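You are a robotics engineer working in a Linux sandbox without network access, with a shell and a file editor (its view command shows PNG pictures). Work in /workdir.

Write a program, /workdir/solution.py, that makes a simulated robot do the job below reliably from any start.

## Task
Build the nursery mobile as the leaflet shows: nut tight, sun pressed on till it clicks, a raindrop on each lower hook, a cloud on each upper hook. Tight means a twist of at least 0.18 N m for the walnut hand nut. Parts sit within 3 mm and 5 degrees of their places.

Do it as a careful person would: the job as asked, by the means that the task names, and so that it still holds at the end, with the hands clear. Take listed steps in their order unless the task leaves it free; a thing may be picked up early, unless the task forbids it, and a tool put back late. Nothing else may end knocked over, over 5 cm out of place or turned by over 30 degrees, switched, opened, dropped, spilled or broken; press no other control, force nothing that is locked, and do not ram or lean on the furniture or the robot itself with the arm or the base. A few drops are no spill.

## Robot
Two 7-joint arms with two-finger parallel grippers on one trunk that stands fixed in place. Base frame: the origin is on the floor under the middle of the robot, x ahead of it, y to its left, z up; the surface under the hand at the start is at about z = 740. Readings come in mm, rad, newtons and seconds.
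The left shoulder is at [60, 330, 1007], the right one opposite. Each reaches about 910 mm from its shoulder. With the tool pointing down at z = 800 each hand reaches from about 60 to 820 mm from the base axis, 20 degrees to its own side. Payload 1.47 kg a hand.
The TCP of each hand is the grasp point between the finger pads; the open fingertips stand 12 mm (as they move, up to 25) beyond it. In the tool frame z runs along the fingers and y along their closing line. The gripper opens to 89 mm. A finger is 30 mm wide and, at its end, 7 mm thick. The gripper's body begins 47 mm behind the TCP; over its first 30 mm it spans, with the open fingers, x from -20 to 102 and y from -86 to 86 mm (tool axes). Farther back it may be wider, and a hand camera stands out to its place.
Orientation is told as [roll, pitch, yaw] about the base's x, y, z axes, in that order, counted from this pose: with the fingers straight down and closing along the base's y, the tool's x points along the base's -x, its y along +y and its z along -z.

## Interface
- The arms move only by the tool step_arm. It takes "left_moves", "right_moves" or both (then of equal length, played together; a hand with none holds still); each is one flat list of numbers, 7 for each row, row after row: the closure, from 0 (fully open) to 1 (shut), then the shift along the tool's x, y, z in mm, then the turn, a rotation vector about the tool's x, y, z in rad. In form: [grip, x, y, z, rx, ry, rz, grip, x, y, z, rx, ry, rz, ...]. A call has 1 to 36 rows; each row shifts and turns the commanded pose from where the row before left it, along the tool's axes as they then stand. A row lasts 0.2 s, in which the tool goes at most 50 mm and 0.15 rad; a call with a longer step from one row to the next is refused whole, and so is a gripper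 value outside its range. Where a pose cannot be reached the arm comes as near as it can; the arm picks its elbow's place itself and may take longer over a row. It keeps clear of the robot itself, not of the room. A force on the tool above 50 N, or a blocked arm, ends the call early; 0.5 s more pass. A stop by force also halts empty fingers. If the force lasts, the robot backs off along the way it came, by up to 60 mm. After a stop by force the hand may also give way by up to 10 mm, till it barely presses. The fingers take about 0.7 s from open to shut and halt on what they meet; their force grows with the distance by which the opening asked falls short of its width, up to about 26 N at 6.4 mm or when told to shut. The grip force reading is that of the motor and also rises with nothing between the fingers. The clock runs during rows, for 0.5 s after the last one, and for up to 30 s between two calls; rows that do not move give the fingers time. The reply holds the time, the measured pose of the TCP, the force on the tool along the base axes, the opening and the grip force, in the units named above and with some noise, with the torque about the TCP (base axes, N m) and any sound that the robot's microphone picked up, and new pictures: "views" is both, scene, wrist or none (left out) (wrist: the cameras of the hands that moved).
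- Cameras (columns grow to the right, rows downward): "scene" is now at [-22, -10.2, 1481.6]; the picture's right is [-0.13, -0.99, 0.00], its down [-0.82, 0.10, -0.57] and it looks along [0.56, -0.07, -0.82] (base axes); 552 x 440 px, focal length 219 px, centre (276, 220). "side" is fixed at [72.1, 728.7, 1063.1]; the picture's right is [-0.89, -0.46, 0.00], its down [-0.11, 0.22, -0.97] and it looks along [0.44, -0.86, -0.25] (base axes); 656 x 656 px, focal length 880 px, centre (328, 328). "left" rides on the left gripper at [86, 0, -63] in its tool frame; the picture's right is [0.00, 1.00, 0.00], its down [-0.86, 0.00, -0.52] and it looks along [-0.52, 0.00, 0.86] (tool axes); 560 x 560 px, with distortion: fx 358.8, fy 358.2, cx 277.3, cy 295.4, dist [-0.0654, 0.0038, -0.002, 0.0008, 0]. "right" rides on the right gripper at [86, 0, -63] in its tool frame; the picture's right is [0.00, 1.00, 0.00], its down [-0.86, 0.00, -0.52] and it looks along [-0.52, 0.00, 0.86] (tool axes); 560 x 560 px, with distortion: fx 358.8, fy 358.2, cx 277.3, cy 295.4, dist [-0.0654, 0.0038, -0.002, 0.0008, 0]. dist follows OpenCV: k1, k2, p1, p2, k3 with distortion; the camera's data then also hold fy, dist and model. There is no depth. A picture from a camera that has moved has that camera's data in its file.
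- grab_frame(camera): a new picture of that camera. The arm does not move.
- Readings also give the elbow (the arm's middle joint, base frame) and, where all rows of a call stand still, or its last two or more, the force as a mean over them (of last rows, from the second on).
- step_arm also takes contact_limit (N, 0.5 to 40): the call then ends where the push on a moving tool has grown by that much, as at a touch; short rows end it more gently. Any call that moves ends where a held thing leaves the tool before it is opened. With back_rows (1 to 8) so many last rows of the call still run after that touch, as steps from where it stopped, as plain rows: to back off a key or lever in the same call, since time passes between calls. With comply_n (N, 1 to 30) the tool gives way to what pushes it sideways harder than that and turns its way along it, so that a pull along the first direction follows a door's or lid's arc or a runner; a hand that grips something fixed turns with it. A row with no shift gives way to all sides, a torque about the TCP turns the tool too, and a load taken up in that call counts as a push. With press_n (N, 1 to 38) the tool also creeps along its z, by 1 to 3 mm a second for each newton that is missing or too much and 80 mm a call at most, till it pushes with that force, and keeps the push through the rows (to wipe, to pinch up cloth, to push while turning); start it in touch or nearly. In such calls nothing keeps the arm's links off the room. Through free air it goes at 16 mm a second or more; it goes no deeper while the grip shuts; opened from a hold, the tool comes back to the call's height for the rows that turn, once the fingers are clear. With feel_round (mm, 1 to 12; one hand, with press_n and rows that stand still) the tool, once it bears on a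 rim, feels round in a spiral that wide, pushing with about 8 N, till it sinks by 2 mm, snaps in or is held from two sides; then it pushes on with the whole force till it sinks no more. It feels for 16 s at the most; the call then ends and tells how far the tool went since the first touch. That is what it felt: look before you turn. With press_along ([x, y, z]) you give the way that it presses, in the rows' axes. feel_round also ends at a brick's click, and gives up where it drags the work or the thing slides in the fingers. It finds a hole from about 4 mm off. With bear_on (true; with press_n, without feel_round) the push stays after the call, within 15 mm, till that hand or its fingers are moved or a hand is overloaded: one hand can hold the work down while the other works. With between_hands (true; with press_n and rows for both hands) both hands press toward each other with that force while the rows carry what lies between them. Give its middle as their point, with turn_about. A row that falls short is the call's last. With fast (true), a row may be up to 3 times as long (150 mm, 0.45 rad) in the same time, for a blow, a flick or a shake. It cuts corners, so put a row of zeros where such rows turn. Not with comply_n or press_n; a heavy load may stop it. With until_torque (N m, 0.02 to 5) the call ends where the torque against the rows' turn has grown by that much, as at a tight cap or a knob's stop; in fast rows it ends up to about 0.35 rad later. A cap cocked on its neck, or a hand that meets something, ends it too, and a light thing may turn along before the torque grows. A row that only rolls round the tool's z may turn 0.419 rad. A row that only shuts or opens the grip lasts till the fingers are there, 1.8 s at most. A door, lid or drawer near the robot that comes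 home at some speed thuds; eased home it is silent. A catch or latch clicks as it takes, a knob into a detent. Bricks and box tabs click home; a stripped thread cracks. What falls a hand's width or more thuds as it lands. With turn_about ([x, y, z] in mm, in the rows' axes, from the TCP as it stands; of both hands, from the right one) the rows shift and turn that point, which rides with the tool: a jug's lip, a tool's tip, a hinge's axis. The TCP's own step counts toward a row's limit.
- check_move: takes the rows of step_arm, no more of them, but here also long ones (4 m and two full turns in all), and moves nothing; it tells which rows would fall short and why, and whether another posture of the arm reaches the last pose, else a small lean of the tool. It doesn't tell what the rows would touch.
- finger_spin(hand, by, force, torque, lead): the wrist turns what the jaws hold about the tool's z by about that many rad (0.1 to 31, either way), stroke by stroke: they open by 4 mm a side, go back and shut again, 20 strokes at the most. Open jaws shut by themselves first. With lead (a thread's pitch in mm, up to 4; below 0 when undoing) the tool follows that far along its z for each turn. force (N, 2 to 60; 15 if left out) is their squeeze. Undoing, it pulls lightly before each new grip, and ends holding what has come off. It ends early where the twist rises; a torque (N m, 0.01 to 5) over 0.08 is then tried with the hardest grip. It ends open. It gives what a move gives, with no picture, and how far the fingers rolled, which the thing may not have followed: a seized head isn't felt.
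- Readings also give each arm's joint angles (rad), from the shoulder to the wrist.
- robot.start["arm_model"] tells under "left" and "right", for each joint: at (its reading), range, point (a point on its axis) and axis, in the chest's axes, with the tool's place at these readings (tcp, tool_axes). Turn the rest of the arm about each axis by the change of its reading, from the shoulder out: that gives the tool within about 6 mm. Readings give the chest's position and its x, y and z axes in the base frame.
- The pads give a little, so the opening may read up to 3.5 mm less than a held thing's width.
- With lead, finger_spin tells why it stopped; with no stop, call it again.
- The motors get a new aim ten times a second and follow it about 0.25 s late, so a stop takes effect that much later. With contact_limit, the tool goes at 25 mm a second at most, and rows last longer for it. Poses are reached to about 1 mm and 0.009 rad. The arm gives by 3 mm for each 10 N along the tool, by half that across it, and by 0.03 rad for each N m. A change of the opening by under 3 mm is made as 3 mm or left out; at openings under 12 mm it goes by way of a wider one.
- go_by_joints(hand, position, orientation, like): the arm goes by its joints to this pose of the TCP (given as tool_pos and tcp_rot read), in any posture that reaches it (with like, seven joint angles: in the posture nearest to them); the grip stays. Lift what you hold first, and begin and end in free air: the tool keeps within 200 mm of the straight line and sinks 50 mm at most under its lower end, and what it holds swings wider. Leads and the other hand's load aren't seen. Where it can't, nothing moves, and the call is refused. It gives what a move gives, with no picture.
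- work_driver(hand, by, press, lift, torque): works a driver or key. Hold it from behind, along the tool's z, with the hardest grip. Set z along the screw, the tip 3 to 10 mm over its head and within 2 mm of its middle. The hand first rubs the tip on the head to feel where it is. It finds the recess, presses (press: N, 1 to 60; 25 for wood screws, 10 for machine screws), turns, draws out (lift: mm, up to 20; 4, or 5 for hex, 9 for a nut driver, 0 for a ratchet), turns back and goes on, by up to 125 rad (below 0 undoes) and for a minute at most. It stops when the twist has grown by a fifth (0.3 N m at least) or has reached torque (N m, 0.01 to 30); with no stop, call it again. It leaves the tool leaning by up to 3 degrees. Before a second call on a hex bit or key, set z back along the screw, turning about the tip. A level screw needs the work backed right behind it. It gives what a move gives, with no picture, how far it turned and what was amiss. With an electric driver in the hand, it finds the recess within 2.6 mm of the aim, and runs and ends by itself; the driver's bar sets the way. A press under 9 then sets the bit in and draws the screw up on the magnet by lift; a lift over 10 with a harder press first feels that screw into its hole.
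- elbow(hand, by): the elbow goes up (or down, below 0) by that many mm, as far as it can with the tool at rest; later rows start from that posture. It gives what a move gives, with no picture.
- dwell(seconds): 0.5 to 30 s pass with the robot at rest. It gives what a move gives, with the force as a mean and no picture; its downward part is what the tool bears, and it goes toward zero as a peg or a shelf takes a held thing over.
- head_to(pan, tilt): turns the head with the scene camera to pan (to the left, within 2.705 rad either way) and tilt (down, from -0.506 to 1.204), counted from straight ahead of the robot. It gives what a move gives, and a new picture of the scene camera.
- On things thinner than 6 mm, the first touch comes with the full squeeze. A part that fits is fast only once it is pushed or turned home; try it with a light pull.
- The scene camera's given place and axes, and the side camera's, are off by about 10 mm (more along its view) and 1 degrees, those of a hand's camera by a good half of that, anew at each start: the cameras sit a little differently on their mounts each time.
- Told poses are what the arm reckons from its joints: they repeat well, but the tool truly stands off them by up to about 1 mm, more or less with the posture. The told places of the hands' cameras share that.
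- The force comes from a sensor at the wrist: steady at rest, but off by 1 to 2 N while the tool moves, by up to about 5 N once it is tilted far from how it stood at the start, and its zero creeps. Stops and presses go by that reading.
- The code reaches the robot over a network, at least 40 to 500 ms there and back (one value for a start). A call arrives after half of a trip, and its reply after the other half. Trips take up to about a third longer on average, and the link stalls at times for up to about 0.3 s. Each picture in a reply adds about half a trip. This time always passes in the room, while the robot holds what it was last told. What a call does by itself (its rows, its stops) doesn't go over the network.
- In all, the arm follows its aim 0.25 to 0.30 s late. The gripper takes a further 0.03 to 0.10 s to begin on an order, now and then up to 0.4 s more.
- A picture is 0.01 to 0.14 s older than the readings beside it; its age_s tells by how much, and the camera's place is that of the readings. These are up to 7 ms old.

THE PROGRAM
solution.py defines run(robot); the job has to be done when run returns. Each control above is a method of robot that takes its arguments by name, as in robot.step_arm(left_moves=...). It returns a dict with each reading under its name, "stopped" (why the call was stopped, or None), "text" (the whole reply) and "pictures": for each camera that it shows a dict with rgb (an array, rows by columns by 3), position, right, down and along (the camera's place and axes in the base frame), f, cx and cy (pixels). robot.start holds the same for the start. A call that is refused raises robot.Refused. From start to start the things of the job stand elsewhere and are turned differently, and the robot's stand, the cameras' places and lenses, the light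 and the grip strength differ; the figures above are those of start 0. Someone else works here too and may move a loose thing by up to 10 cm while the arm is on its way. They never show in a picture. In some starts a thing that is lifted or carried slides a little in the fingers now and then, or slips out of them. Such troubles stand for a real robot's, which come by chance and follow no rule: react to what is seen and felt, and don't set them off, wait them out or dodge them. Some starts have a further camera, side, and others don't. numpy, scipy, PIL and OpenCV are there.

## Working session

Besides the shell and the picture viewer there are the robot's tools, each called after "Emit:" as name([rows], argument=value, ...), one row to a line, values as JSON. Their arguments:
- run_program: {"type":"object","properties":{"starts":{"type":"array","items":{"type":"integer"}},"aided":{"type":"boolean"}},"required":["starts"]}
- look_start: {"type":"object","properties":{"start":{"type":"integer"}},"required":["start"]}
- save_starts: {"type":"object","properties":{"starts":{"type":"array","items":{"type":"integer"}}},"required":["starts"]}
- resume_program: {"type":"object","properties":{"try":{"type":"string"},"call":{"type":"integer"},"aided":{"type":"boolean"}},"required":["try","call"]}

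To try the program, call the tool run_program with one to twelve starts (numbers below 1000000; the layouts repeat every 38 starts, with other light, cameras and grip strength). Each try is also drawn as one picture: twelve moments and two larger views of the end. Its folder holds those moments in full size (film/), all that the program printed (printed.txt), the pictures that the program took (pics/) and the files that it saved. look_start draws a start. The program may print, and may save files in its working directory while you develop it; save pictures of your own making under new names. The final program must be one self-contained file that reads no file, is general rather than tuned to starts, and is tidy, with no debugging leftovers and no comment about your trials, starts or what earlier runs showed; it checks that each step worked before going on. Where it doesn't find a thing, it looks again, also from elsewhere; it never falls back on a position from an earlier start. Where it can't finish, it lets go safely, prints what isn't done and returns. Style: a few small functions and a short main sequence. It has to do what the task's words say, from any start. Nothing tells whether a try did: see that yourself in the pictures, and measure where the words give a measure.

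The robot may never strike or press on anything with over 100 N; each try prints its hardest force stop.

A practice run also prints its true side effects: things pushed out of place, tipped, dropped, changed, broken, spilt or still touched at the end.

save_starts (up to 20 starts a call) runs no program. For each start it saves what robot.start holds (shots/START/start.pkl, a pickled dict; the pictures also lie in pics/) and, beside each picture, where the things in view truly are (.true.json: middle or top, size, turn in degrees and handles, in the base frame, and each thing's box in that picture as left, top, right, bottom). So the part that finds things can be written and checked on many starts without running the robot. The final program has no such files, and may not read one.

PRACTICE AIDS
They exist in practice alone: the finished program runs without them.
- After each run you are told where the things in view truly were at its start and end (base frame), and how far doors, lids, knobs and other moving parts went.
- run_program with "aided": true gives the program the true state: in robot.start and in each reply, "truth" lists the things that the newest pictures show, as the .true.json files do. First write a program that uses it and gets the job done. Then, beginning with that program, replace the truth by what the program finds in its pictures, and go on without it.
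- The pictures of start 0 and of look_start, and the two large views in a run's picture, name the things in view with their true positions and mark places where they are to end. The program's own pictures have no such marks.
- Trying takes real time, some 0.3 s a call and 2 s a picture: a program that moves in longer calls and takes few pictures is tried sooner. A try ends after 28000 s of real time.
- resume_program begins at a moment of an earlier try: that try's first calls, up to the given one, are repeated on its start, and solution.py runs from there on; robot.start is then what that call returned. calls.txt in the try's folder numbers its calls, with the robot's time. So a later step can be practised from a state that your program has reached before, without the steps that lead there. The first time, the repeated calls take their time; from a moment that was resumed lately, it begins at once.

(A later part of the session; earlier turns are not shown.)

```bash
cd /workdir; cat src/50_plan.py src/60_look.py
```

```text
# ---------------------------------------------------------------- finding room

ENOUGH, PLENTY = 5., 16.


def fixtures():
    """Balls round the leaflet, the spools, the cloth and the window sill, in the frame of the work place."""
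    leaflet = [(173 + 145 * up, y, 265 * up - 7, 16) for up in np.linspace(0, 1, 14) for y in range(-198, 199, 18)]
    spools = [(x, y, z, 19) for x in (102, 166, 230) for y in (-358, -421) for z in (0, 14, 28)]
    cloth = [(x, y, -5, 35) for x in range(0, 300, 50) for y in (345, 395)]
    sill = [(x, WALL, 215, 35) for x in range(-800, -360, 40)]
    return np.array(leaflet + spools + cloth + sill)


def placed(where, balls):
    return np.column_stack([carried(where, balls[:, :3]), balls[:, 3]])


def bounds(balls):
    return np.array([(balls[:, :3] - balls[:, 3:]).min(0), (balls[:, :3] + balls[:, 3:]).max(0)])


def from_above(goals, height=80.):
    """For each goal, the way straight down to it."""
    goals = np.reshape(goals, (-1, 4, 4))
    return np.stack([pose(z=height) @ goals, goals], 1)


def alike(kind):
    """The turns about its upright axis that leave a thing of this kind as it was."""
    return np.array([pose(yaw=yaw) for yaw in angles(kind.symmetry or 16)])


def shortest(stops, free):
    """The postures of the shortest route from the first stop to the second, on which all postures are free."""
    lengths, tried = cdist(stops, stops) + .5, set()
    while True:
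        onward, route = dijkstra(lengths, indices=1, return_predecessors=True)[1], [0]
        if onward[0] < 0:
            return []
        while route[-1] != 1:
            route.append(onward[route[-1]])
        legs = set(zip(route, route[1:])) - tried
        if not legs:
            return list(stops[route[1:]])
        tried |= legs
        for a, b in legs:
            if not free(np.linspace(stops[a], stops[b], int(abs(stops[a] - stops[b]).max() / .04) + 3)).all():
                lengths[a, b] = lengths[b, a] = np.inf


@dataclass(eq=False)
class Plan:
    """Which arm takes a part with which grip from which of its like poses, and the way that it brings it along."""
    worth: float
    arm: Arm
    part: Part
    grip: Grip
    start: np.ndarray
    way: np.ndarray


class Cell:
    """The two arms, and what is known of the things round them."""

    def __init__(self, robot):
        self.arms = [Arm(robot, 'left'), Arm(robot, 'right')]
        self.frame, self.base, self.holder = None, Part(BASE, mounted=True), Part(HOLDER)
        self.parts = [Part(kind) for kind in (*STACK, *[DROP, CLOUD] * 4)]

    def other(self, arm):
        return self.arms[arm is self.arms[0]]

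    def first(self, kind):
        return next(part for part in self.parts if part.kind is kind)

    def loose(self, *kinds):
        """The parts, of these kinds or of all, that are known to lie about."""
        return [part for part in self.parts if part.pose is not None and not part.mounted
                and (part.kind in kinds or not kinds) and not any(arm.load is part for arm in self.arms)]

    def mobile(self):
        return [part for part in (self.base, *self.parts) if part.mounted]

    def obstacles(self, *without, extra=()):
        things = [part for part in (*self.loose(), *self.mobile(), self.holder, *extra)
                  if part.pose is not None and part not in without]
        columns = [(*arm.chain.point[0, :2], z, 70) for arm in self.arms for z in range(780, 1050, 60)]
        return np.vstack([placed(self.frame, fixtures()), columns,
                          *(placed(part.pose, part.kind.shape.balls) for part in things)])

    def clearance(self, arm, joints, balls, opening, load=None):
        """For each posture, the least room round the hand, arm and load. The fingers may come a little nearer."""
        joints = np.atleast_2d(joints)
        good, room = ~np.isnan(joints[:, 0]), np.full(len(joints), -np.inf)
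        if not good.any():
            return room
        tools, centres, radii = arm.limbs(joints[good])
        hand = hand_boxes(opening) if load is None else np.concatenate([hand_boxes(opening), load[None]])
        nearest = cdist(centres.reshape(-1, 3), balls[:, :3]) - balls[:, 3]
        gaps = [(nearest.min(1).reshape(len(tools), -1) - radii).min(1)]
        rows, columns = np.nonzero(cdist(carried(tools, -50 * UP[None])[:, 0], balls[:, :3]) - balls[:, 3] < 175)
        local = np.einsum('ni,nij->nj', balls[columns, :3] - tools[rows, :3, 3], tools[rows, :3, :3])
        for number, (low, high) in enumerate(hand):
            outside = size(np.maximum(np.maximum(low - local, local - high), 0)) - balls[columns, 3]
            np.minimum.at(gaps[0], rows, outside + 3 * (number < 4))
        body = carried(tools, corners(hand[4:9]).reshape(-1, 3))
        gaps.append((body[..., 2] - ground(self.frame, body)).min(1) + 9)
        gaps.append((centres[..., 2] - radii).min(1) - BOARD)
        gaps.append((carried(inverse(self.frame), centres)[..., 1] - radii).min(1) - WALL)
        room[good] = np.min(gaps, 0)
        return room

    def rooms(self, arm, ways, grips, balls, back=80):
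        """The room that each grip has on each way of a part, and on the empty hand's way to and from its end."""
        tools = np.array([ways @ grip.tool for grip in grips])
        tools = np.concatenate([tools[:, :, -1:] @ [pose(z=-back), pose(z=-back / 2)], tools], 2)
        joints = arm.chain.solve(tools)
        room = self.clearance(arm, joints, balls, grips[0].wide).reshape(tools.shape[:3]).min(2)
        joints = joints.reshape(*tools.shape[:3], 7)
        tips = carried(tools[:, :, -1], corners(hand_boxes(grips[0].width)[:2]).reshape(-1, 3))
        fit = (np.ptp(joints, axis=2).max(2) < 1.2) & ((tips[..., 2] - ground(self.frame, tips)).min(2) > -1.5)
        strain = .3 * abs(joints[:, :, -1, 6]) + abs(tools[:, :, -1, 1, 3] - arm.rest[1, 3]) / 400
        return np.where(fit, np.minimum(room, PLENTY) - strain, -np.inf)

    def plan(self, part, ways, balls, grips=None, extra=()):
        """The best plan to bring a part along one of these ways, on which the balls stand."""
        grips, starts = grips or part.kind.grips, part.pose @ alike(part.kind)
        ways = np.concatenate([ways @ turn for turn in alike(part.kind)])
        plans = {}
        for arm in self.arms:
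            if arm.load is not None:
                continue
            giver = [self.other(arm).balls()] if self.other(arm).load is part else []
            taking = self.rooms(arm, from_above(starts), grips, np.vstack([self.obstacles(part, extra=extra), *giver]))
            bringing = self.rooms(arm, ways, grips, balls, 40)
            PLANS.append((part.kind.name, part.pose[:3, 3], np.degrees(heading(part.pose)), arm.side, taking, bringing.max(1)))  #DBG
            for rank, (grip, take, bring) in enumerate(zip(grips, taking, bringing)):
                plan = Plan(min(take.max(), bring.max()), arm, part, grip, starts[take.argmax()], ways[bring.argmax()])
                plans[plan] = min(plan.worth, ENOUGH) + plan.worth + .2 * (take.max() + bring.max()) - 3 * rank ** .3
        return max(plans, key=plans.get)

    def travel(self, arm, tool):
        """Takes the hand to a pose, by way of raised postures where the direct way is not free."""
        balls = np.vstack([self.obstacles(), self.other(arm).balls()])
        load = arm.load and bounds(placed(arm.hold, arm.load.kind.shape.balls))
        ends, places = np.array([arm.joints, arm.chain.solve(tool)[0]]), np.array([arm.tool, tool])[:, :3, 3]
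        if np.isnan(ends).any():
            raise Trouble(f'the {arm.side} hand cannot reach there')
        at_ends = .8 * self.clearance(arm, ends, balls, arm.opening, load) - 1

        def free(postures):
            """The room asked for grows with the distance from both ends."""
            points = arm.chain.forward(postures)[0][:, :3, 3]
            need = np.minimum((at_ends + growth * cdist(points, places)).min(1), margin)
            return ((self.clearance(arm, postures, balls, arm.opening, load) > need)
                    & (points[:, 2] > min(*places[:, 2], 900) - 3))

        for margin, growth, count in ((18, .1, 0), (18, .1, 20), (9, .02, 40)):
            stops = [ends] + [near[free(near)][:count] for near in map(arm.chain.around, ends[:count])]
            if route := shortest(np.vstack(stops), free):
                return arm.swing(*route)
        note('no way', ends, at_ends, [len(stop) for stop in stops])  #DBG
        raise Trouble(f'no free way for the {arm.side} arm')

    def park(self, arm):
        if gap_between(arm.tool, arm.rest) > 10:
            self.travel(arm, arm.rest)

    def take_over(self, arm):
        """Makes this arm the working one."""
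        if self.other(arm).load is None:
            self.park(self.other(arm))

    def viewpoint(self, arm, target, distance):
        """The handiest tool pose with a steep view of a point, and its worth."""
        sight = unit(np.array([0, -.16, 1])) * distance
        tools = np.array([pose(yaw=yaw, pitch=pitch) @ DOWN for yaw in angles(12) for pitch in (0, .3)])
        tools[:, :3, 3] = target - carried(tools @ arm.mount, sight[None])[:, 0]
        joints = arm.chain.solve(tools)
        worth = np.minimum(self.clearance(arm, joints, self.obstacles(), arm.opening), 30)
        worth -= 4 * np.nan_to_num(size(joints - arm.joints))
        return tools[np.argmax(worth)], worth.max()

    def look_at(self, target, distance, *arms):
        """A steep view of a point, by the handiest of these arms or of both."""
        tool, _, arm = max(((*self.viewpoint(arm, target, distance), arm) for arm in arms or self.arms),
                           key=lambda choice: choice[1])
        self.take_over(arm)
        self.travel(arm, tool)
        return arm.look()

    def look_twice(self, arm, tool, axis, twice=True):
        """Takes the hand to a pose, with a picture from there and one from farther round an upright axis."""
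        turned = stirred(tool, pose(*axis), np.outer([1.3, -1.3, .9, -.9, .5, -.5], [0, 0, 0, 0, 0, 1]))
        joints = arm.chain.solve([tool, *turned])
        room = self.clearance(arm, joints[1:], np.vstack([self.obstacles(), self.other(arm).balls()]), arm.opening)
        views = []
        for place in (*turned[(room > 15) & (abs(joints[1:] - joints[0]).max(1) < 2)][:twice], tool):
            self.travel(arm, place)
            views.append(arm.look())
        return views


# ---------------------------------------------------------------- looking round

def calibrate(arm):
    """Finds how the hand's camera really sits, from the outlines of its own fingers. Gives a view of the board."""
    side, sights = np.sign(arm.rest[1, 3]), []
    arm.swing(arm.chain.solve(pose(440, 20 + 60 * side, 1070, -side * np.pi / 2, .45) @ DOWN)[0])
    for opening in (22., 45., 67., 89.):
        arm.spread(opening)
        view = View(arm.look().picture, np.eye(4), NOMINAL_MOUNT, arm.gap)
        view.free[5:-5, 5:-5] = 1
        sights.append((view, fingers(arm.gap)))
    guesses = [pose(x, y, z) for x in range(-15, 16, 3) for y in range(-12, 13, 3) for z in range(-18, 19, 3)]
    rough = explore(sights, guesses, np.zeros(3), [1.5, 1.5, 1.5, .008, .008, .008], (3, 2, 1.2, .8))
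    fine = refine(sights, rough, np.eye(4), [8, 8, 8, .03, .03, .03], (6, 4, 3, 2, 1.5, 1.5))
    note('calibrate', arm.side, match(sights, fine), difference(fine, np.eye(4)))  #DBG
    if match(sights, fine)[0] < .5:
        raise Trouble(f'the {arm.side} camera does not show the fingers clearly')
    arm.mount = inverse(fine) @ NOMINAL_MOUNT
    view = View(view.picture, arm.tool, arm.mount, arm.gap)
    arm.swing(arm.chain.solve(arm.rest)[0])
    return view


def aim_camera(cell, arm):
    """Corrects the camera's tilt by how the base's hole wanders while the hand turns above it. Gives the hole's poses."""
    cell.take_over(arm)
    posture = np.nan_to_num(arm.chain.solve([pose(*cell.base.pose[:2, 3], 1030, yaw) @ DOWN for yaw in (0, np.pi)]))
    posture, holes, tools = posture[np.argmax(posture[:, 3])], [], []
    for posture[6] in (-2.1, 0, 2.1):
        cell.travel(arm, arm.chain.forward(posture)[0][0])
        where, quality = fit([(arm.look(), BASE.shape)], cell.base.pose, 24, [3, 3, 0, 0, 0, .05], [9, 9, 0, 0, 0, 1])
        if quality < FOUND:
            raise Trouble('the base is not where it was')
        holes.append(where @ pose(z=24))
        tools.append(arm.tool)
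    points, pivot = np.array(holes)[:, :, 3:], 20 * UP
    seen, true = ((inverse(tools) @ point).mean(0)[:3, 0] - pivot for point in (points, points.mean(0)))
    arm.mount = stirred(arm.mount, pose(*pivot), np.r_[0, 0, 0, np.cross(unit(seen), unit(true))])[0]
    note('aim', arm.side, points.mean(0)[:3, 0], 'bias', seen - true, 'spread', (inverse(tools) @ (points - points.mean(0)))[:, :2, 0].ravel().round(1).tolist(), [np.degrees(heading(hole)) for hole in holes])  #DBG
    return holes


def find_base(cell):
    """Brings both arms to rest, with their cameras calibrated, and finds the mobile's base."""
    for arm in cell.arms:
        arm.line(pose(z=max(0, 1100 - arm.tool[2, 3])) @ arm.tool, stride=40.)
    for arm in cell.arms:
        arm.swing(arm.chain.solve(arm.rest)[0])
    views = [calibrate(arm) for arm in cell.arms]
    found = [locate(views, BASE, point, pose(*point))
             for point in patches(views, BASE, grid(np.eye(4), (300, 720), (-200, 260)))[:8]]
    where, quality = max(found, key=lambda result: result[1], default=(None, 0))
    note('base', where is not None and where[:3, 3], [result[1] for result in found])  #DBG
    if quality < FOUND:
        raise Trouble('the base is not to be seen')
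    cell.frame = cell.base.pose = pose(*where[:2, 3], BOARD, (heading(where) + np.pi / 4) % (np.pi / 2) - np.pi / 4)
    holes = np.array([hole for arm in cell.arms for hole in aim_camera(cell, arm)])
    cell.frame = cell.base.pose = pose(*holes[:, :2, 3].mean(0), BOARD, heading(holes.mean(0)))


def vacant(cell, point):
    """Whether a part could be at this place: it is neither another known thing nor part of the surroundings."""
    x, y, _ = carried(inverse(cell.frame), point[None])[0]
    taken = [size(spot(part)[:2] - point[:2]) < part.kind.spot[1] + 13
             for part in (*cell.loose(), cell.base, cell.holder) if part.pose is not None]
    return not (any(taken) or x < -220 or (x > 165 and abs(y) < 225) or (x > 75 and y < -315))


def identify(cell, views):
    """Gives a pose to each thing that has none, as far as the views show it. The plainest kinds come first."""
    area = grid(cell.frame, (-250, 250), (-450, 350))
    for kind in (TEAL_RING, RED_RING, SUN, DROP, HOLDER, SMALL_CROSS, SLEEVE, CLOUD, NUT, LARGE_CROSS):
        lost = [part for part in (cell.holder, *cell.parts) if part.kind is kind and part.pose is None]
        points = [point for point in patches(views, kind, area) if vacant(cell, point)] if lost else []
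        doubtful = {}
        for point in points[:12 + 5 * len(lost)]:
            if lost and vacant(cell, point):
                where, quality = locate(views, kind, point, cell.frame)
                note('identify', kind.name, quality, true_error(Part(kind), where) if quality else '')  #DBG
                if quality > SURE and vacant(cell, spot(Part(kind, where))):
                    lost.pop().pose = where
                elif quality > FOUND - .08:
                    doubtful[Part(kind, where)] = quality
        for part in sorted(doubtful, key=doubtful.get, reverse=True):
            with suppress(Trouble):
                if lost and vacant(cell, spot(part)):
                    where, quality = locate([cell.look_at(spot(part), 230)], kind, spot(part), cell.frame)
                    note('inspect', kind.name, doubtful[part], quality, true_error(part, where) if quality else '')  #DBG
                    if quality > SURE - .08:
                        lost.pop().pose = where
    post = cell.first(POST)
    if post.pose is None and cell.holder.pose is not None:
        post.pose = cell.holder.pose @ pose(z=2)


def survey(cell):
    """Looks over the work place, and again from other places, till it is known where all the parts are."""
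    left, right = cell.arms
    targets = [(right, 50, -120), (right, 50, -320), (right, -120, -320), (right, -120, -120),
               (left, -120, 60), (left, -100, 230), (left, 80, 230), (left, 50, 40)]
    for shift, distance in ((0, 330), (-45, 290), (45, 290)):
        views = []
        for arm, x, y in targets:
            with suppress(Trouble):
                views.append(cell.look_at((cell.frame @ pose(x + shift, y + shift))[:3, 3], distance, arm))
        record('survey', views=views, frame=cell.frame)  #DBG
        for part in cell.loose() + [cell.holder] * (cell.holder.pose is not None):
            sights = best_sights(views, part.kind, spot(part))
            if sights and refit(part, [view for view, _ in sights])[1] < FOUND:
                note('gone', part.kind.name, part.pose[:3, 3])  #DBG
                part.pose = None
        identify(cell, views)
        compare(cell)  #DBG
        if all(part.pose is not None for part in cell.parts):
            return


def learn_hold(arm):
    """Sees how the load sits in the fingers, and keeps its outline just as it shows there."""
    grip, kind = arm.grip, arm.load.kind
    squash = np.diag([1, min(1., arm.gap / grip.width) if grip.tight else 1., 1, 1])
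    shape = Shape(moved(inverse(arm.hold) @ squash @ arm.hold, kind.shape.probes))
    view, turn = arm.look().in_hand(), .05 if kind in (LARGE_CROSS, SMALL_CROSS) else 1e-4
    prior = arm.hold  #DBG
    arm.hold = refine([(view, shape)], arm.hold, pose(z=17), [1.5, .3, .1, .003, .003, turn])
    arm.outline = view.traced(shape, arm.hold)
    record('learn', view=view, kind=kind.name, shape=shape, prior=prior, firm=arm.hold)  #DBG
    note('  learn', match([(view, shape)], arm.hold), match([(view, arm.outline)], arm.hold), difference(arm.hold, prior), true_error(arm.load, arm.tool @ arm.hold))  #DBG


def check_hold(arm, view):
    """Sees that the load is still in the hand, and whether it has slid there."""
    sights, height = [(view.in_hand(), arm.outline)], (inverse(arm.hold) @ pose(z=17))[2, 3]
    turn = .03 * (arm.load.kind in (LARGE_CROSS, SMALL_CROSS))
    slid, quality = fit(sights, arm.hold, height, [3, 0, 4, 0, .05, turn], [4, .3, 4, .003, .03, turn])
    record('hold', view=sights[0][0], kind=arm.load.kind.name, shape=arm.outline, prior=arm.hold, firm=slid)  #DBG
    note('hold', arm.load.kind.name, arm.gap, match(sights, arm.hold), 'slid', quality, difference(slid, arm.hold), true_error(arm.load, arm.tool @ arm.hold))  #DBG
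    if quality < .25 or not arm.has(arm.grip.width):
        raise Trouble(f'the {arm.load.kind.name} is not in the hand')
    if quality > match(sights, arm.hold)[0] + .08:
        arm.hold = slid


def track(cell, part, views, shape, height, rise):
    """Sees where a part of the mobile is, by a shape in its frame; the rest of the mobile is shifted with it."""
    sights = [(view, shape) for view in views]
    turn = .02 * (part.kind not in (POST, BASE))
    where, quality = fit(sights, part.pose, height, [2, 2, 0, 0, 0, turn], [4, 4, rise, 0, 0, turn * 3])
    record('track', views=views, kind=part.kind.name, shape=shape, prior=part.pose, fit=where)  #DBG
    note('track', part.kind.name, quality, where[:3, 3], difference(where, part.pose))  #DBG
    if quality < .3:
        raise Trouble(f'the {part.kind.name} is not where it was')
    where[2, 3] = part.pose[2, 3]
    shift = pose(*(where - part.pose)[:3, 3])
    for other in cell.mobile():
        other.pose = shift @ other.pose
    part.pose = where


def confirm(cell, arm, part):
    """Sees that a part that was just let go is where it was meant to be, if need be from other places as well."""
    turn = .05 * bool(part.kind.symmetry)
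    for distance in (0, 200, 260):
        view = cell.look_at(spot(part), distance, cell.other(arm) if distance > 200 else arm) if distance else arm.look()
        where, quality = fit([(view, part.kind.shape)], part.pose, part.kind.spot[3],
                             [1.5, 1.5, 0, 0, 0, turn], [3, 3, .5, .02, .02, turn * 2])
        record('confirm', view=view, kind=part.kind.name, prior=part.pose, fit=where)  #DBG
        note('confirm', part.kind.name, quality, difference(where, part.pose), true_error(part, part.pose))  #DBG
        if quality > .3 and gap_between(where, part.pose) < 7:
            return
    part.pose = None
    raise Trouble(f'the {part.kind.name} did not stay in its place')
```

```bash
cd /workdir; cat src/70_handle.py src/80_steps.py; cat dev.py; cat build.py; cat ed.py
```

```text
# ---------------------------------------------------------------- handling parts

def pick(cell, plan):
    """Takes a part from where it lies, or from the other hand, and lifts it."""
    arm, part, grip, giver = plan.arm, plan.part, plan.grip, cell.other(plan.arm)
    note('pick', part.kind.name, arm.side, part.pose[:3, 3], 'worth', plan.worth, 'grip', list(part.kind.grips).index(grip) if grip in part.kind.grips else 'body')  #DBG
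    if plan.worth < 0:
        raise Trouble(f'there is no room to take the {part.kind.name}')
    if giver.load is not part:
        cell.take_over(arm)
    arm.spread(grip.wide)
    part.pose = plan.start
    views = cell.look_twice(arm, part.pose @ grip.tool @ pose(z=-80), spot(part), part.kind in STACK or not stands(part))
    where, quality = refit(part, views)
    record('pick', views=views, kind=part.kind.name, prior=part.pose, fit=where)  #DBG
    note('  seen', quality, where[:3, 3], difference(where, part.pose), true_error(part, where))  #DBG
    if quality < .33:
        raise Trouble(f'the {part.kind.name} is not where it was')
    part.pose, tool = where, where @ grip.tool
    arm.glide(tool @ pose(z=-35), tool, limit=3.)
    offset = difference(inverse(arm.tool) @ tool, np.eye(4)) * [1, 0, 1, 0, 1, 0]
    arm.spread(grip.tight)
    note('  shut', arm.gap, arm.force, offset)  #DBG
    if not arm.has(grip.width):
        arm.spread(grip.wide)
        raise Trouble(f'the fingers missed the {part.kind.name}')
    arm.load, arm.grip, arm.origin = part, grip, part.pose
    arm.hold = nudged(np.eye(4), offset)[0] @ inverse(grip.tool)
    if giver.load is part:
        giver.release()
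        cell.park(giver)
    learn_hold(arm)
    arm.trail = [pose(z=80) @ arm.tool]
    arm.withdraw()


def let_go(arm, where):
    part, part.pose = arm.load, where
    arm.release()
    return part


def feel_in(arm, seat):
    """Lowers the tool to its seat. Where the load is held up, it taps round that place till the load goes on."""
    pattern = [pose(radius * np.cos(turn), radius * np.sin(turn), 0, twist * np.cos(3 * turn))
               for radius, count, twist in ((0, 1, 0), (1.1, 6, .02), (2.1, 12, .04), (3.2, 18, .02)) for turn in angles(count)]
    limit, stride, slack = TOUCH.get(arm.load.kind, (3.5, 2.5, 9))
    aim, level = seat, np.inf
    while True:
        arm.line(pose(z=-1.5) @ aim, limit, stride)
        short = arm.tool[2, 3] - seat[2, 3]
        note('  tap', (aim - seat)[:2, 3], 'short', short, arm.force)  #DBG
        if short < slack:
            return
        if short < level - 3:
            level, aims = short, [pose(*aim[:3, 3]) @ offset @ pose(*-aim[:3, 3]) @ aim for offset in pattern]
        if not aims:
            raise Trouble(f'the {arm.load.kind.name} does not go in')
        aim = aims.pop(0)
        arm.line(pose(z=3) @ arm.tool)
        arm.line(pose(z=short + 3) @ aim)


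def ease_over(arm, rim):
    """Works a soft ring over a rim, which can't be felt through it, in a slow spiral. Rim: the tool's pose there."""
    for _ in range(3):
        arm.glide(pose(z=3) @ rim)
        for step in range(1, 25):
            radius, turn = min(.25 * step, 2.8), step * np.pi / 3
            arm.line(pose(radius * np.cos(turn), radius * np.sin(turn), 1.5 - step / 3) @ rim)
        arm.line(pose(z=-10) @ rim)
        before = rim @ arm.hold
        check_hold(arm, arm.look())
        note('eased', difference(arm.tool @ arm.hold, before))  #DBG
        if (arm.tool @ arm.hold)[2, 3] < before[2, 3] - 6:
            return
        rim = pose(*(before - rim @ arm.hold)[:3, 3]) @ rim
    raise Trouble(f'the {arm.load.kind.name} does not go over the shoulder of the post')


def put_down(cell, arm, goal):
    """Sets the load on the board, or the post back into its holder."""
    seat = goal @ inverse(arm.hold)
    cell.travel(arm, pose(z=80) @ seat)
    arm.glide(pose(z=30) @ seat)
    if arm.load.kind is POST:
        feel_in(arm, seat)
    else:
        arm.line(pose(z=-.7) @ seat, 2.5, 2.5)
    return let_go(arm, goal)


def free_places(cell, part):
    """Upright poses for a part on the board, clear of the mobile and of the other things, the freest first."""
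    def extent(thing):
        return (size(thing.kind.shape.balls[:, :2]) + thing.kind.shape.balls[:, 3]).max()

    points = grid(cell.frame, (-180, 125), (-270, 271))[::15, ::15].reshape(-1, 3)
    others = [other for other in (*cell.loose(), cell.holder) if other is not part]
    free = np.min([size(points - spot(other) * [1, 1, 0]) - extent(other) for other in others]
                  + [size(points[:, :2] - cell.base.pose[:2, 3]) - 125], 0) - extent(part)
    worth = np.minimum(free, 40) - .03 * size(points - spot(part) * [1, 1, 0])
    yaws = angles(4 * part.kind.symmetry)[:4] if part.kind.symmetry else [0.]
    return [pose(x, y, BOARD, yaw) for x, y, _ in points[free > 15][np.argsort(-worth[free > 15])] for yaw in yaws]


def move_aside(cell, part, prospect):
    """Moves a part to a free place, if there is one that gives it a better prospect. Tells whether it did."""
    best, start, least = None, part.pose, prospect() + 2
    for goal in free_places(cell, part)[:60]:
        part.pose = goal
        onward, part.pose = prospect(), start
        if onward > least:
            plan = cell.plan(part, from_above(goal), cell.obstacles(part), part.kind.grips + part.kind.spare_grips)
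            if min(onward, plan.worth) > least:
                best, least = plan, min(onward, plan.worth)
                if least > PLENTY - 5:
                    break
    note('aside', part.kind.name, start[:3, 3], least, best and best.way[-1][:3, 3])  #DBG
    if best is None or least < 0:
        return False
    pick(cell, best)
    check_hold(best.arm, best.arm.look())
    confirm(cell, best.arm, put_down(cell, best.arm, best.way[-1]))
    return True


def plan_to_right(cell, part):
    """The best plan to take a lying part by its body and hold it upright for the other hand."""
    height, tight, width = part.kind.body
    upward = np.arctan2(part.pose[2, 1], part.pose[2, 0])
    grips = [grip(height + more, width + 13, tight, width, side * tilt(part.pose), (0, depth),
                  upward + (side < 0) * np.pi) for more, depth in ((0, 15), (5, 15), (0, 20), (-9, 20)) for side in (-1, 1)]
    stands = np.array([[pose(x, 0, 1010, yaw)] for x in (300, 360) for yaw in angles(12)])
    return cell.plan(part, stands, cell.obstacles(part), grips)


def fetch(cell, kind, ways, ignored=()):
    """Takes a part of this kind in a grip that suits one of the ways, on which the ignored things don't count."""
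    def planned(part):
        return plan_to_right(cell, part) if lies(part) else cell.plan(part, ways, cell.obstacles(part, *ignored))

    if not cell.loose(kind):
        raise Trouble(f'no {kind.name} is to be seen')
    plan = max(map(planned, cell.loose(kind)), key=lambda plan: plan.worth + 4 * lies(plan.part))
    part = plan.part
    for thing in sorted(cell.loose(), key=lambda thing: size(spot(thing) - spot(part)))[:3]:
        if plan.worth < ENOUGH and not lies(thing) and move_aside(cell, thing, lambda: planned(part).worth):
            plan = planned(part)
    pick(cell, plan)
    if lies(part):
        cell.travel(plan.arm, plan.way[-1] @ inverse(plan.arm.hold))
        check_hold(plan.arm, plan.arm.look())
        part.pose = plan.arm.tool @ plan.arm.hold
        plan = planned(part)
        pick(cell, plan)
    return plan


def recover(cell):
    """Frees both hands, putting back what they hold."""
    for arm in cell.arms:
        arm.withdraw()
        if arm.load is not None:
            arm.spread(0.)
            if arm.gap < 1.2:
                arm.load.pose, arm.load = None, None
    for arm in cell.arms:
        if arm.load is not None:
            cell.take_over(arm)
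            goals = np.array([arm.origin, *free_places(cell, arm.load)[:80]])
            room = cell.rooms(arm, from_above(goals), [replace(arm.grip, tool=inverse(arm.hold))], cell.obstacles())[0]
            put_down(cell, arm, goals[np.argmax((room > 0) & (goals[:, 2, 3] < 800))])


# ---------------------------------------------------------------- the steps of the job

TRIES = 4


def hook(cross, kind, number):
    """The frame of a hook for this sort of ornament: under its dip, at the cross's foot, with x outward."""
    _, hollow, bearing = HOOKS[kind]
    return cross @ pose(yaw=bearing + number * np.pi / 2) @ pose(hollow)


def on_hook(where, kind, out=0., up=-3.5, lean=0.):
    """The pose of an ornament with its eye at this place of a hook's frame; by default, as it hangs."""
    return where @ pose(out, 0, up, pitch=lean) @ pose(z=-kind.eye, yaw=np.pi / 2)


def hook_ways(where, kind):
    """An ornament's ways over a hook's ball to the dip. They lean the hand more or less away from the post."""
    steps = (34, 30), (30, 16), (16, 15), (11, 10.5), (0, 4)
    return np.array([[on_hook(where, kind, out, up, lean - out / 140) for out, up in steps] for lean in (.13, .2, .3)])


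def make_room(cell):
    """Moves away the parts that could not be reached any more once the crosses are on the post."""
    foot = cell.base.pose @ pose(z=4)
    coming = [Part(kind, foot @ pose(z=height)) for kind, (_, height) in STACK.items()]
    coming += [Part(kind, on_hook(hook(foot @ pose(z=STACK[cross][1]), kind, number), kind))
               for kind, (cross, _, _) in HOOKS.items() for number in range(4)]

    def prospect(part):
        turn = min(cell.parts.index(part), len(STACK))
        balls = cell.obstacles(part, *cell.parts[:turn], extra=coming[:turn] if part.kind in STACK else coming)
        starts = from_above(part.pose @ alike(part.kind))
        return max(cell.rooms(arm, starts, part.kind.grips[:1 if part.kind is DROP else 3], balls).max() for arm in cell.arms)

    for part in cell.loose(SLEEVE, RED_RING, NUT, SUN, DROP, CLOUD):
        if gap_between(part.pose, foot) < 180 and prospect(part) < ENOUGH + 2:
            move_aside(cell, part, lambda: prospect(part))


def landmark(cell):
    """The part that the next one of the stack goes on, the shape to know it by, and that shape's height."""
    post = cell.first(POST)
    if not post.mounted:
        return cell.base, BASE.shape, 24
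    if not cell.first(SLEEVE).mounted:
        return post, Shape(STUD, block(10, 115, 178, BEECH, 5)), 200
    return post, Shape(STUD), 200


def stack(cell, kind):
    """Puts a part on the post, or the post into the base."""
    below, shape, height = landmark(cell)
    release, end = (level + 4 * (kind is POST) for level in STACK[kind])
    entry = 20 if kind is POST else 207 - release
    plan = fetch(cell, kind, from_above(below.pose @ pose(z=release), entry + 65), cell.mobile())
    arm, goal = plan.arm, inverse(below.pose) @ plan.way[-1]
    views = cell.look_twice(arm, plan.way[0] @ inverse(arm.hold), below.pose[:3, 3])
    check_hold(arm, views[-1])
    track(cell, below, views, shape, height, 3 if len(views) > 1 else .3)
    seat = below.pose @ goal @ inverse(arm.hold)
    arm.glide(pose(z=entry + 6) @ seat)
    if kind is TEAL_RING:
        ease_over(arm, pose(z=78) @ seat)
        seat = pose(z=(seat @ inverse(arm.grip.tool) - seat @ arm.hold)[2, 3]) @ seat
    feel_in(arm, seat)
    if kind is POST:
        arm.wait(4, press_n=10)
    part = let_go(arm, below.pose @ goal @ pose(z=end - release if kind is LARGE_CROSS else 0))
    confirm(cell, arm, part)
    part.mounted = True


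def steady(cell, arm):
    """Presses the base down with shut fingers, between two arms of the large cross, and keeps it so."""
    press = grip(33, 0, 0, 0, -.66, (0, 24), np.pi)
    ways = np.array([[cell.base.pose @ pose(yaw=np.pi / 4 + turn + aside) @ pose(47)]
                     for aside in (0, .15, -.15) for turn in angles(4)])
    tool = ways[np.argmax(cell.rooms(arm, ways, [press], cell.obstacles(cell.base, cell.first(TEAL_RING))))][0] @ press.tool
    cell.take_over(arm)
    arm.spread(0.)
    cell.travel(arm, tool @ pose(z=-80))
    arm.glide(tool @ pose(z=-12))
    if arm.line(tool @ pose(z=6), 3., 2.):
        raise Trouble('the base is not under the fingers')
    along = unit(.45 * UP - .55 * arm.tool[2, :3])
    arm.wait(6, press_n=25, bear_on=True, press_along=along.tolist())
    note('steady', arm.side, arm.tool[:3, 3], arm.force)  #DBG


def tighten(cell):
    """Runs the nut down and tightens it, while the other hand keeps the base from turning along."""
    nut = cell.first(NUT)
    left, right = cell.arms
    tools = from_above(nut.pose @ alike(NUT))
    rooms = [cell.rooms(arm, tools, NUT.grips, cell.obstacles(*cell.mobile()))[0] for arm in cell.arms]
    arm = right if rooms[1].max() > ENOUGH else left
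    steady(cell, cell.other(arm))
    arm.spread(NUT.grips[0].wide)
    nut.pose = tools[np.argmax(rooms[arm is right]), -1]
    views = cell.look_twice(arm, nut.pose @ NUT.grips[0].tool @ pose(z=-70), nut.pose[:3, 3])
    track(cell, nut, views, NUT.shape, 9, 3)
    tool = nut.pose @ NUT.grips[0].tool
    arm.glide(tool)
    for _ in range(5):
        reply = arm.call('finger_spin', hand=arm.side, by=31, force=15, torque=.25, lead=1.25)
        nut.pose = pose(z=arm.tool[2, 3] - tool[2, 3]) @ tool @ inverse(NUT.grips[0].tool)
        note('spin', arm.tool[:3, 3], reply['text'][:200].split('\n')[0], [line for line in reply['text'].split('\n') if 'roll' in line or 'stopped' in line])  #DBG
        if 'rose to the torque' in reply['text']:
            break
    else:
        raise Trouble('the nut does not get tight')
    arm.grip = NUT.grips[0]
    arm.release()
    cell.park(arm)
    cell.other(arm).withdraw()
    if nut.pose[2, 3] > cell.first(POST).pose[2, 3] + STACK[NUT][1] + 2.5:
        raise Trouble('the nut is stuck before its seat')


def press_sun(cell):
    """Presses the sun down with shut fingers till it clicks."""
    sun = cell.first(SUN)
    arm = min(cell.arms, key=lambda arm: gap_between(arm.tool, sun.pose))
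    top = pose(*sun.pose[:2, 3], sun.pose[2, 3] + 55, heading(arm.tool @ DOWN)) @ DOWN
    cell.travel(arm, pose(z=25) @ top)
    arm.spread(0.)
    arm.trail = [pose(z=60) @ top]
    arm.line(pose(z=-8) @ top, 2., 2.)
    note('sun top', arm.tool[:3, 3], top[2, 3])  #DBG
    clicked = any(arm.wait(5, press_n=force).get('heard') for force in (18, 24, 32))
    note('pressed', clicked, arm.tool[:3, 3], arm.force)  #DBG
    arm.withdraw()
    if not clicked:
        raise Trouble('the sun did not click')


def hang(cell, kind, number):
    """Threads an ornament's eye over a hook."""
    cross = cell.first(HOOKS[kind][0])
    plan = fetch(cell, kind, hook_ways(hook(cross.pose, kind, number), kind), [cross])
    arm, way = plan.arm, inverse(cross.pose) @ plan.way
    cell.travel(arm, plan.way[0] @ inverse(arm.hold))
    view = arm.look()
    check_hold(arm, view)
    track(cell, cross, [view], Shape(hooks(*HOOKS[kind][1:])), 11, .3)
    tools = cross.pose @ way @ inverse(arm.hold) @ pose(-1.2)
    arm.glide(tools[1], limit=3.)
    arm.glide(*tools[2:], limit=2.5, stride=4.)
    part = let_go(arm, on_hook(hook(cross.pose, kind, number), kind))
    confirm(cell, arm, part)
    part.mounted = True


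def hooks_from_left(cell, kind):
    cross = cell.first(HOOKS[kind][0])
    return sorted(range(4), key=lambda number: -hook(cross.pose, kind, number)[1, 3])


def attempt(cell, step, *arguments):
    """Does a step. After trouble it frees the hands, looks round and begins the step anew."""
    if begin(cell, step, arguments):  #DBG
        return  #DBG
    for tries_left in reversed(range(TRIES)):
        try:
            return step(cell, *arguments)
        except Trouble as trouble:
            print(f'{step.__name__}: {trouble}')
            note('TROUBLE', trouble)  #DBG
            recover(cell)
            if not tries_left:
                raise
            if cell.frame is not None:
                survey(cell)


def run(robot):
    robot = watched(robot)  #DBG
    cell = Cell(robot)
    try:
        attempt(cell, find_base)
        attempt(cell, survey)
        for kind in STACK:
            if kind in (POST, LARGE_CROSS):
                attempt(cell, make_room)
            attempt(cell, stack, kind)
            if kind is NUT:
                attempt(cell, tighten)
        attempt(cell, press_sun)
        for kind in HOOKS:
            for number in hooks_from_left(cell, kind):
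                attempt(cell, hang, kind, number)
    except Trouble as trouble:
        missing = [part.kind.name for part in cell.parts if not part.mounted]
        print(f'Not finished, because {trouble}. Not in place: {", ".join(missing) or "nothing"}.')
    for arm in cell.arms:
        with suppress(Trouble):
            cell.park(arm)
    finish(cell)  #DBG
import pickle,time,os,traceback
np.set_printoptions(precision=2,suppress=True,linewidth=250)
RESUME=None      # (run folder, step index)
STOP_AFTER=999
CAP=1500
class Capped(Exception): pass
import collections
PLANS=collections.deque(maxlen=8)
D=dict(calls=0,step=0,rec=0,truth=[],time=0.,robot=None,skip=0)
NAMES={'blue felt raindrop':DROP,'white felt cloud':CLOUD,'teal felt ring':TEAL_RING,'red spacer ring':RED_RING,'yellow felt sun':SUN,'mobile post':POST,'large hook cross':LARGE_CROSS,'small hook cross':SMALL_CROSS,'white spacer sleeve':SLEEVE,'walnut hand nut':NUT}
HALF={DROP:32,CLOUD:27.5,TEAL_RING:5,RED_RING:5,SUN:15,POST:103.5,LARGE_CROSS:9,SMALL_CROSS:9,SLEEVE:22,NUT:7}
def fmt(x):
    if isinstance(x,(float,np.floating)): return '%.2f'%x
    if isinstance(x,np.ndarray) and x.shape==(6,): return str(np.r_[x[:3],np.degrees(x[3:])].round(1)).replace('  ',' ')
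    if isinstance(x,np.ndarray) and x.shape==(1,): return '%.2f'%x[0]
    if isinstance(x,np.ndarray): return str(x.round(1)).replace('  ',' ')
    if isinstance(x,list): return '['+' '.join(fmt(y) for y in x)+']'
    return str(x)
def note(*a):
    with open('notes.txt','a') as f: f.write('%d %.0fs '%(D['calls'],D['time'])+' '.join(fmt(x) for x in a)+'\n')
def pack(x):
    if isinstance(x,View):
        pic={k:v for k,v in x.picture.items() if k!='rgb'}; pic['png']=cv2.imencode('.png',x.picture['rgb'])[1]
        return dict(view=1,pic=pic,tool=x.tool,mount=inverse(x.tool)@x.camera,gap=x.gap)
    if isinstance(x,Shape): return x.probes
    if isinstance(x,list): return [pack(y) for y in x]
    return x
def record(tag,**k):
    D['rec']+=1
    pickle.dump(dict({a:pack(b) for a,b in k.items()},truth=D['truth'],calls=D['calls']),open('rec_%03d_%s.pkl'%(D['calls'],tag),'wb'))
def true_error(part,where):
    T=[t for t in D['truth'] if NAMES.get(t['name']) is part.kind]
    if not T: return ''
    c=carried(where,HALF[part.kind]*UP[None])[0]; t=min(T,key=lambda t:size(c-t['centre'])); per=360/max(part.kind.symmetry,1)
    return 'TRUE e%s yaw %.0f tilt %.0f/%s'%(fmt(c-t['centre']),(np.degrees(heading(where))-t['yaw']+per/2)%per-per/2 if part.kind.symmetry else 0,np.degrees(tilt(where)),t['tilt'])
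def compare(cell):
    for p in cell.parts:
        if not p.mounted: note('  ',p.kind.name,'LOST' if p.pose is None else (fmt(p.pose[:3,3]),true_error(p,p.pose)))
class Watched:
    def __init__(s,robot):
        s.robot,s.Refused=robot,robot.Refused; s.start=dict(robot.start); s.see(s.start)
        if RESUME:
            old=pickle.load(open('/workdir/runs/%s/state_%02d.pkl'%RESUME,'rb')); s.start={**old['start'],**s.start}; D['old']=old; D['calls']=old['calls']
        D['start']={k:s.start[k] for k in('arm_model','chest position')}
    def see(s,r):
        D['time']=r.get('time',0); new=r.get('truth') or []
        D['truth']=new+[t for t in D['truth'] if not any(n['name']==t['name'] and (size(np.subtract(n['centre'],t['centre']))<12 or NAMES.get(n['name']) not in(DROP,CLOUD)) for n in new)]
    def __getattr__(s,name):
        def call(**k):
            D['calls']+=1
            if D['time']>CAP: raise Capped()
            r=getattr(s.robot,name)(**k); s.see(r)
            if r.get('stopped') and 'as much as was asked' not in r['stopped']: note('STOP',name,r['stopped'][:110])
            if r.get('heard'): note('HEARD',r['heard'])
            return r
        return call
def watched(robot): return Watched(robot)
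def things(cell): return [cell.base,cell.holder,*cell.parts]
def begin(cell,step,arguments):
    D['step']+=1
    if RESUME and D['step']==1:
        old=D['old']; cell.frame=old['frame']
        for p,(w,m) in zip(things(cell),old['parts']): p.pose,p.mounted=w,m
        for a,(m,o) in zip(cell.arms,old['arms']): a.mount,a.opening=m,o
    if RESUME and D['step']<RESUME[1]: return True
    if D['step']>STOP_AFTER: return True
    pickle.dump(dict(calls=D['calls'],start=D['start'],frame=cell.frame,parts=[(p.pose,p.mounted) for p in things(cell)],arms=[(a.mount,a.opening) for a in cell.arms]),open('state_%02d.pkl'%D['step'],'wb'))
    note('=== STEP',D['step'],step.__name__,*[getattr(a,'name',a) for a in arguments])
def finish(cell): note('=== END','cpu %.0f'%time.process_time())
_run=run
def run(robot):
    try: _run(robot)
    except Capped: print('CAPPED'); note('=== CAPPED','cpu %.0f'%time.process_time())
TRIES=3
_attempt=attempt
def attempt(cell,step,*a):
    try: _attempt(cell,step,*a)
    except Trouble as e:
        note('GAVE UP',e)
        if step is not hang and step is not tighten and step is not press_sun: raise
import glob,sys,re
def source(debug=True,files=None):
    out=''
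    for f in sorted(glob.glob('/workdir/src/*.py')):
        if files and not any(f.split('/')[-1].startswith(x) for x in files): continue
        for l in open(f):
            if l.rstrip().endswith('#DBG') and not debug: continue
            out+=l
    return out
if __name__=='__main__':
    mode=sys.argv[1]
    if mode=='final': s=source(False)
    else:
        s=source(True)+'\n\n'+open('/workdir/dev.py').read()
        if mode!='dev': s+='\n\n'+open(mode).read()
    open('/workdir/solution.py','w').write(s)
def edit(f,*pairs):
    f=f if '.' in f else __import__('glob').glob('/workdir/src/%s*.py'%f)[0]
    s=open(f).read()
    for a,b in pairs:
        assert a in s,(f,a)
        s=s.replace(a,b)
    open(f,'w').write(s)
def between(f,a,b,new):
    f=f if '.' in f else __import__('glob').glob('/workdir/src/%s*.py'%f)[0]
    s=open(f).read(); i=s.index(a); j=s.index(b,i) if b else len(s)
    open(f,'w').write(s[:i]+new+s[j:])
```

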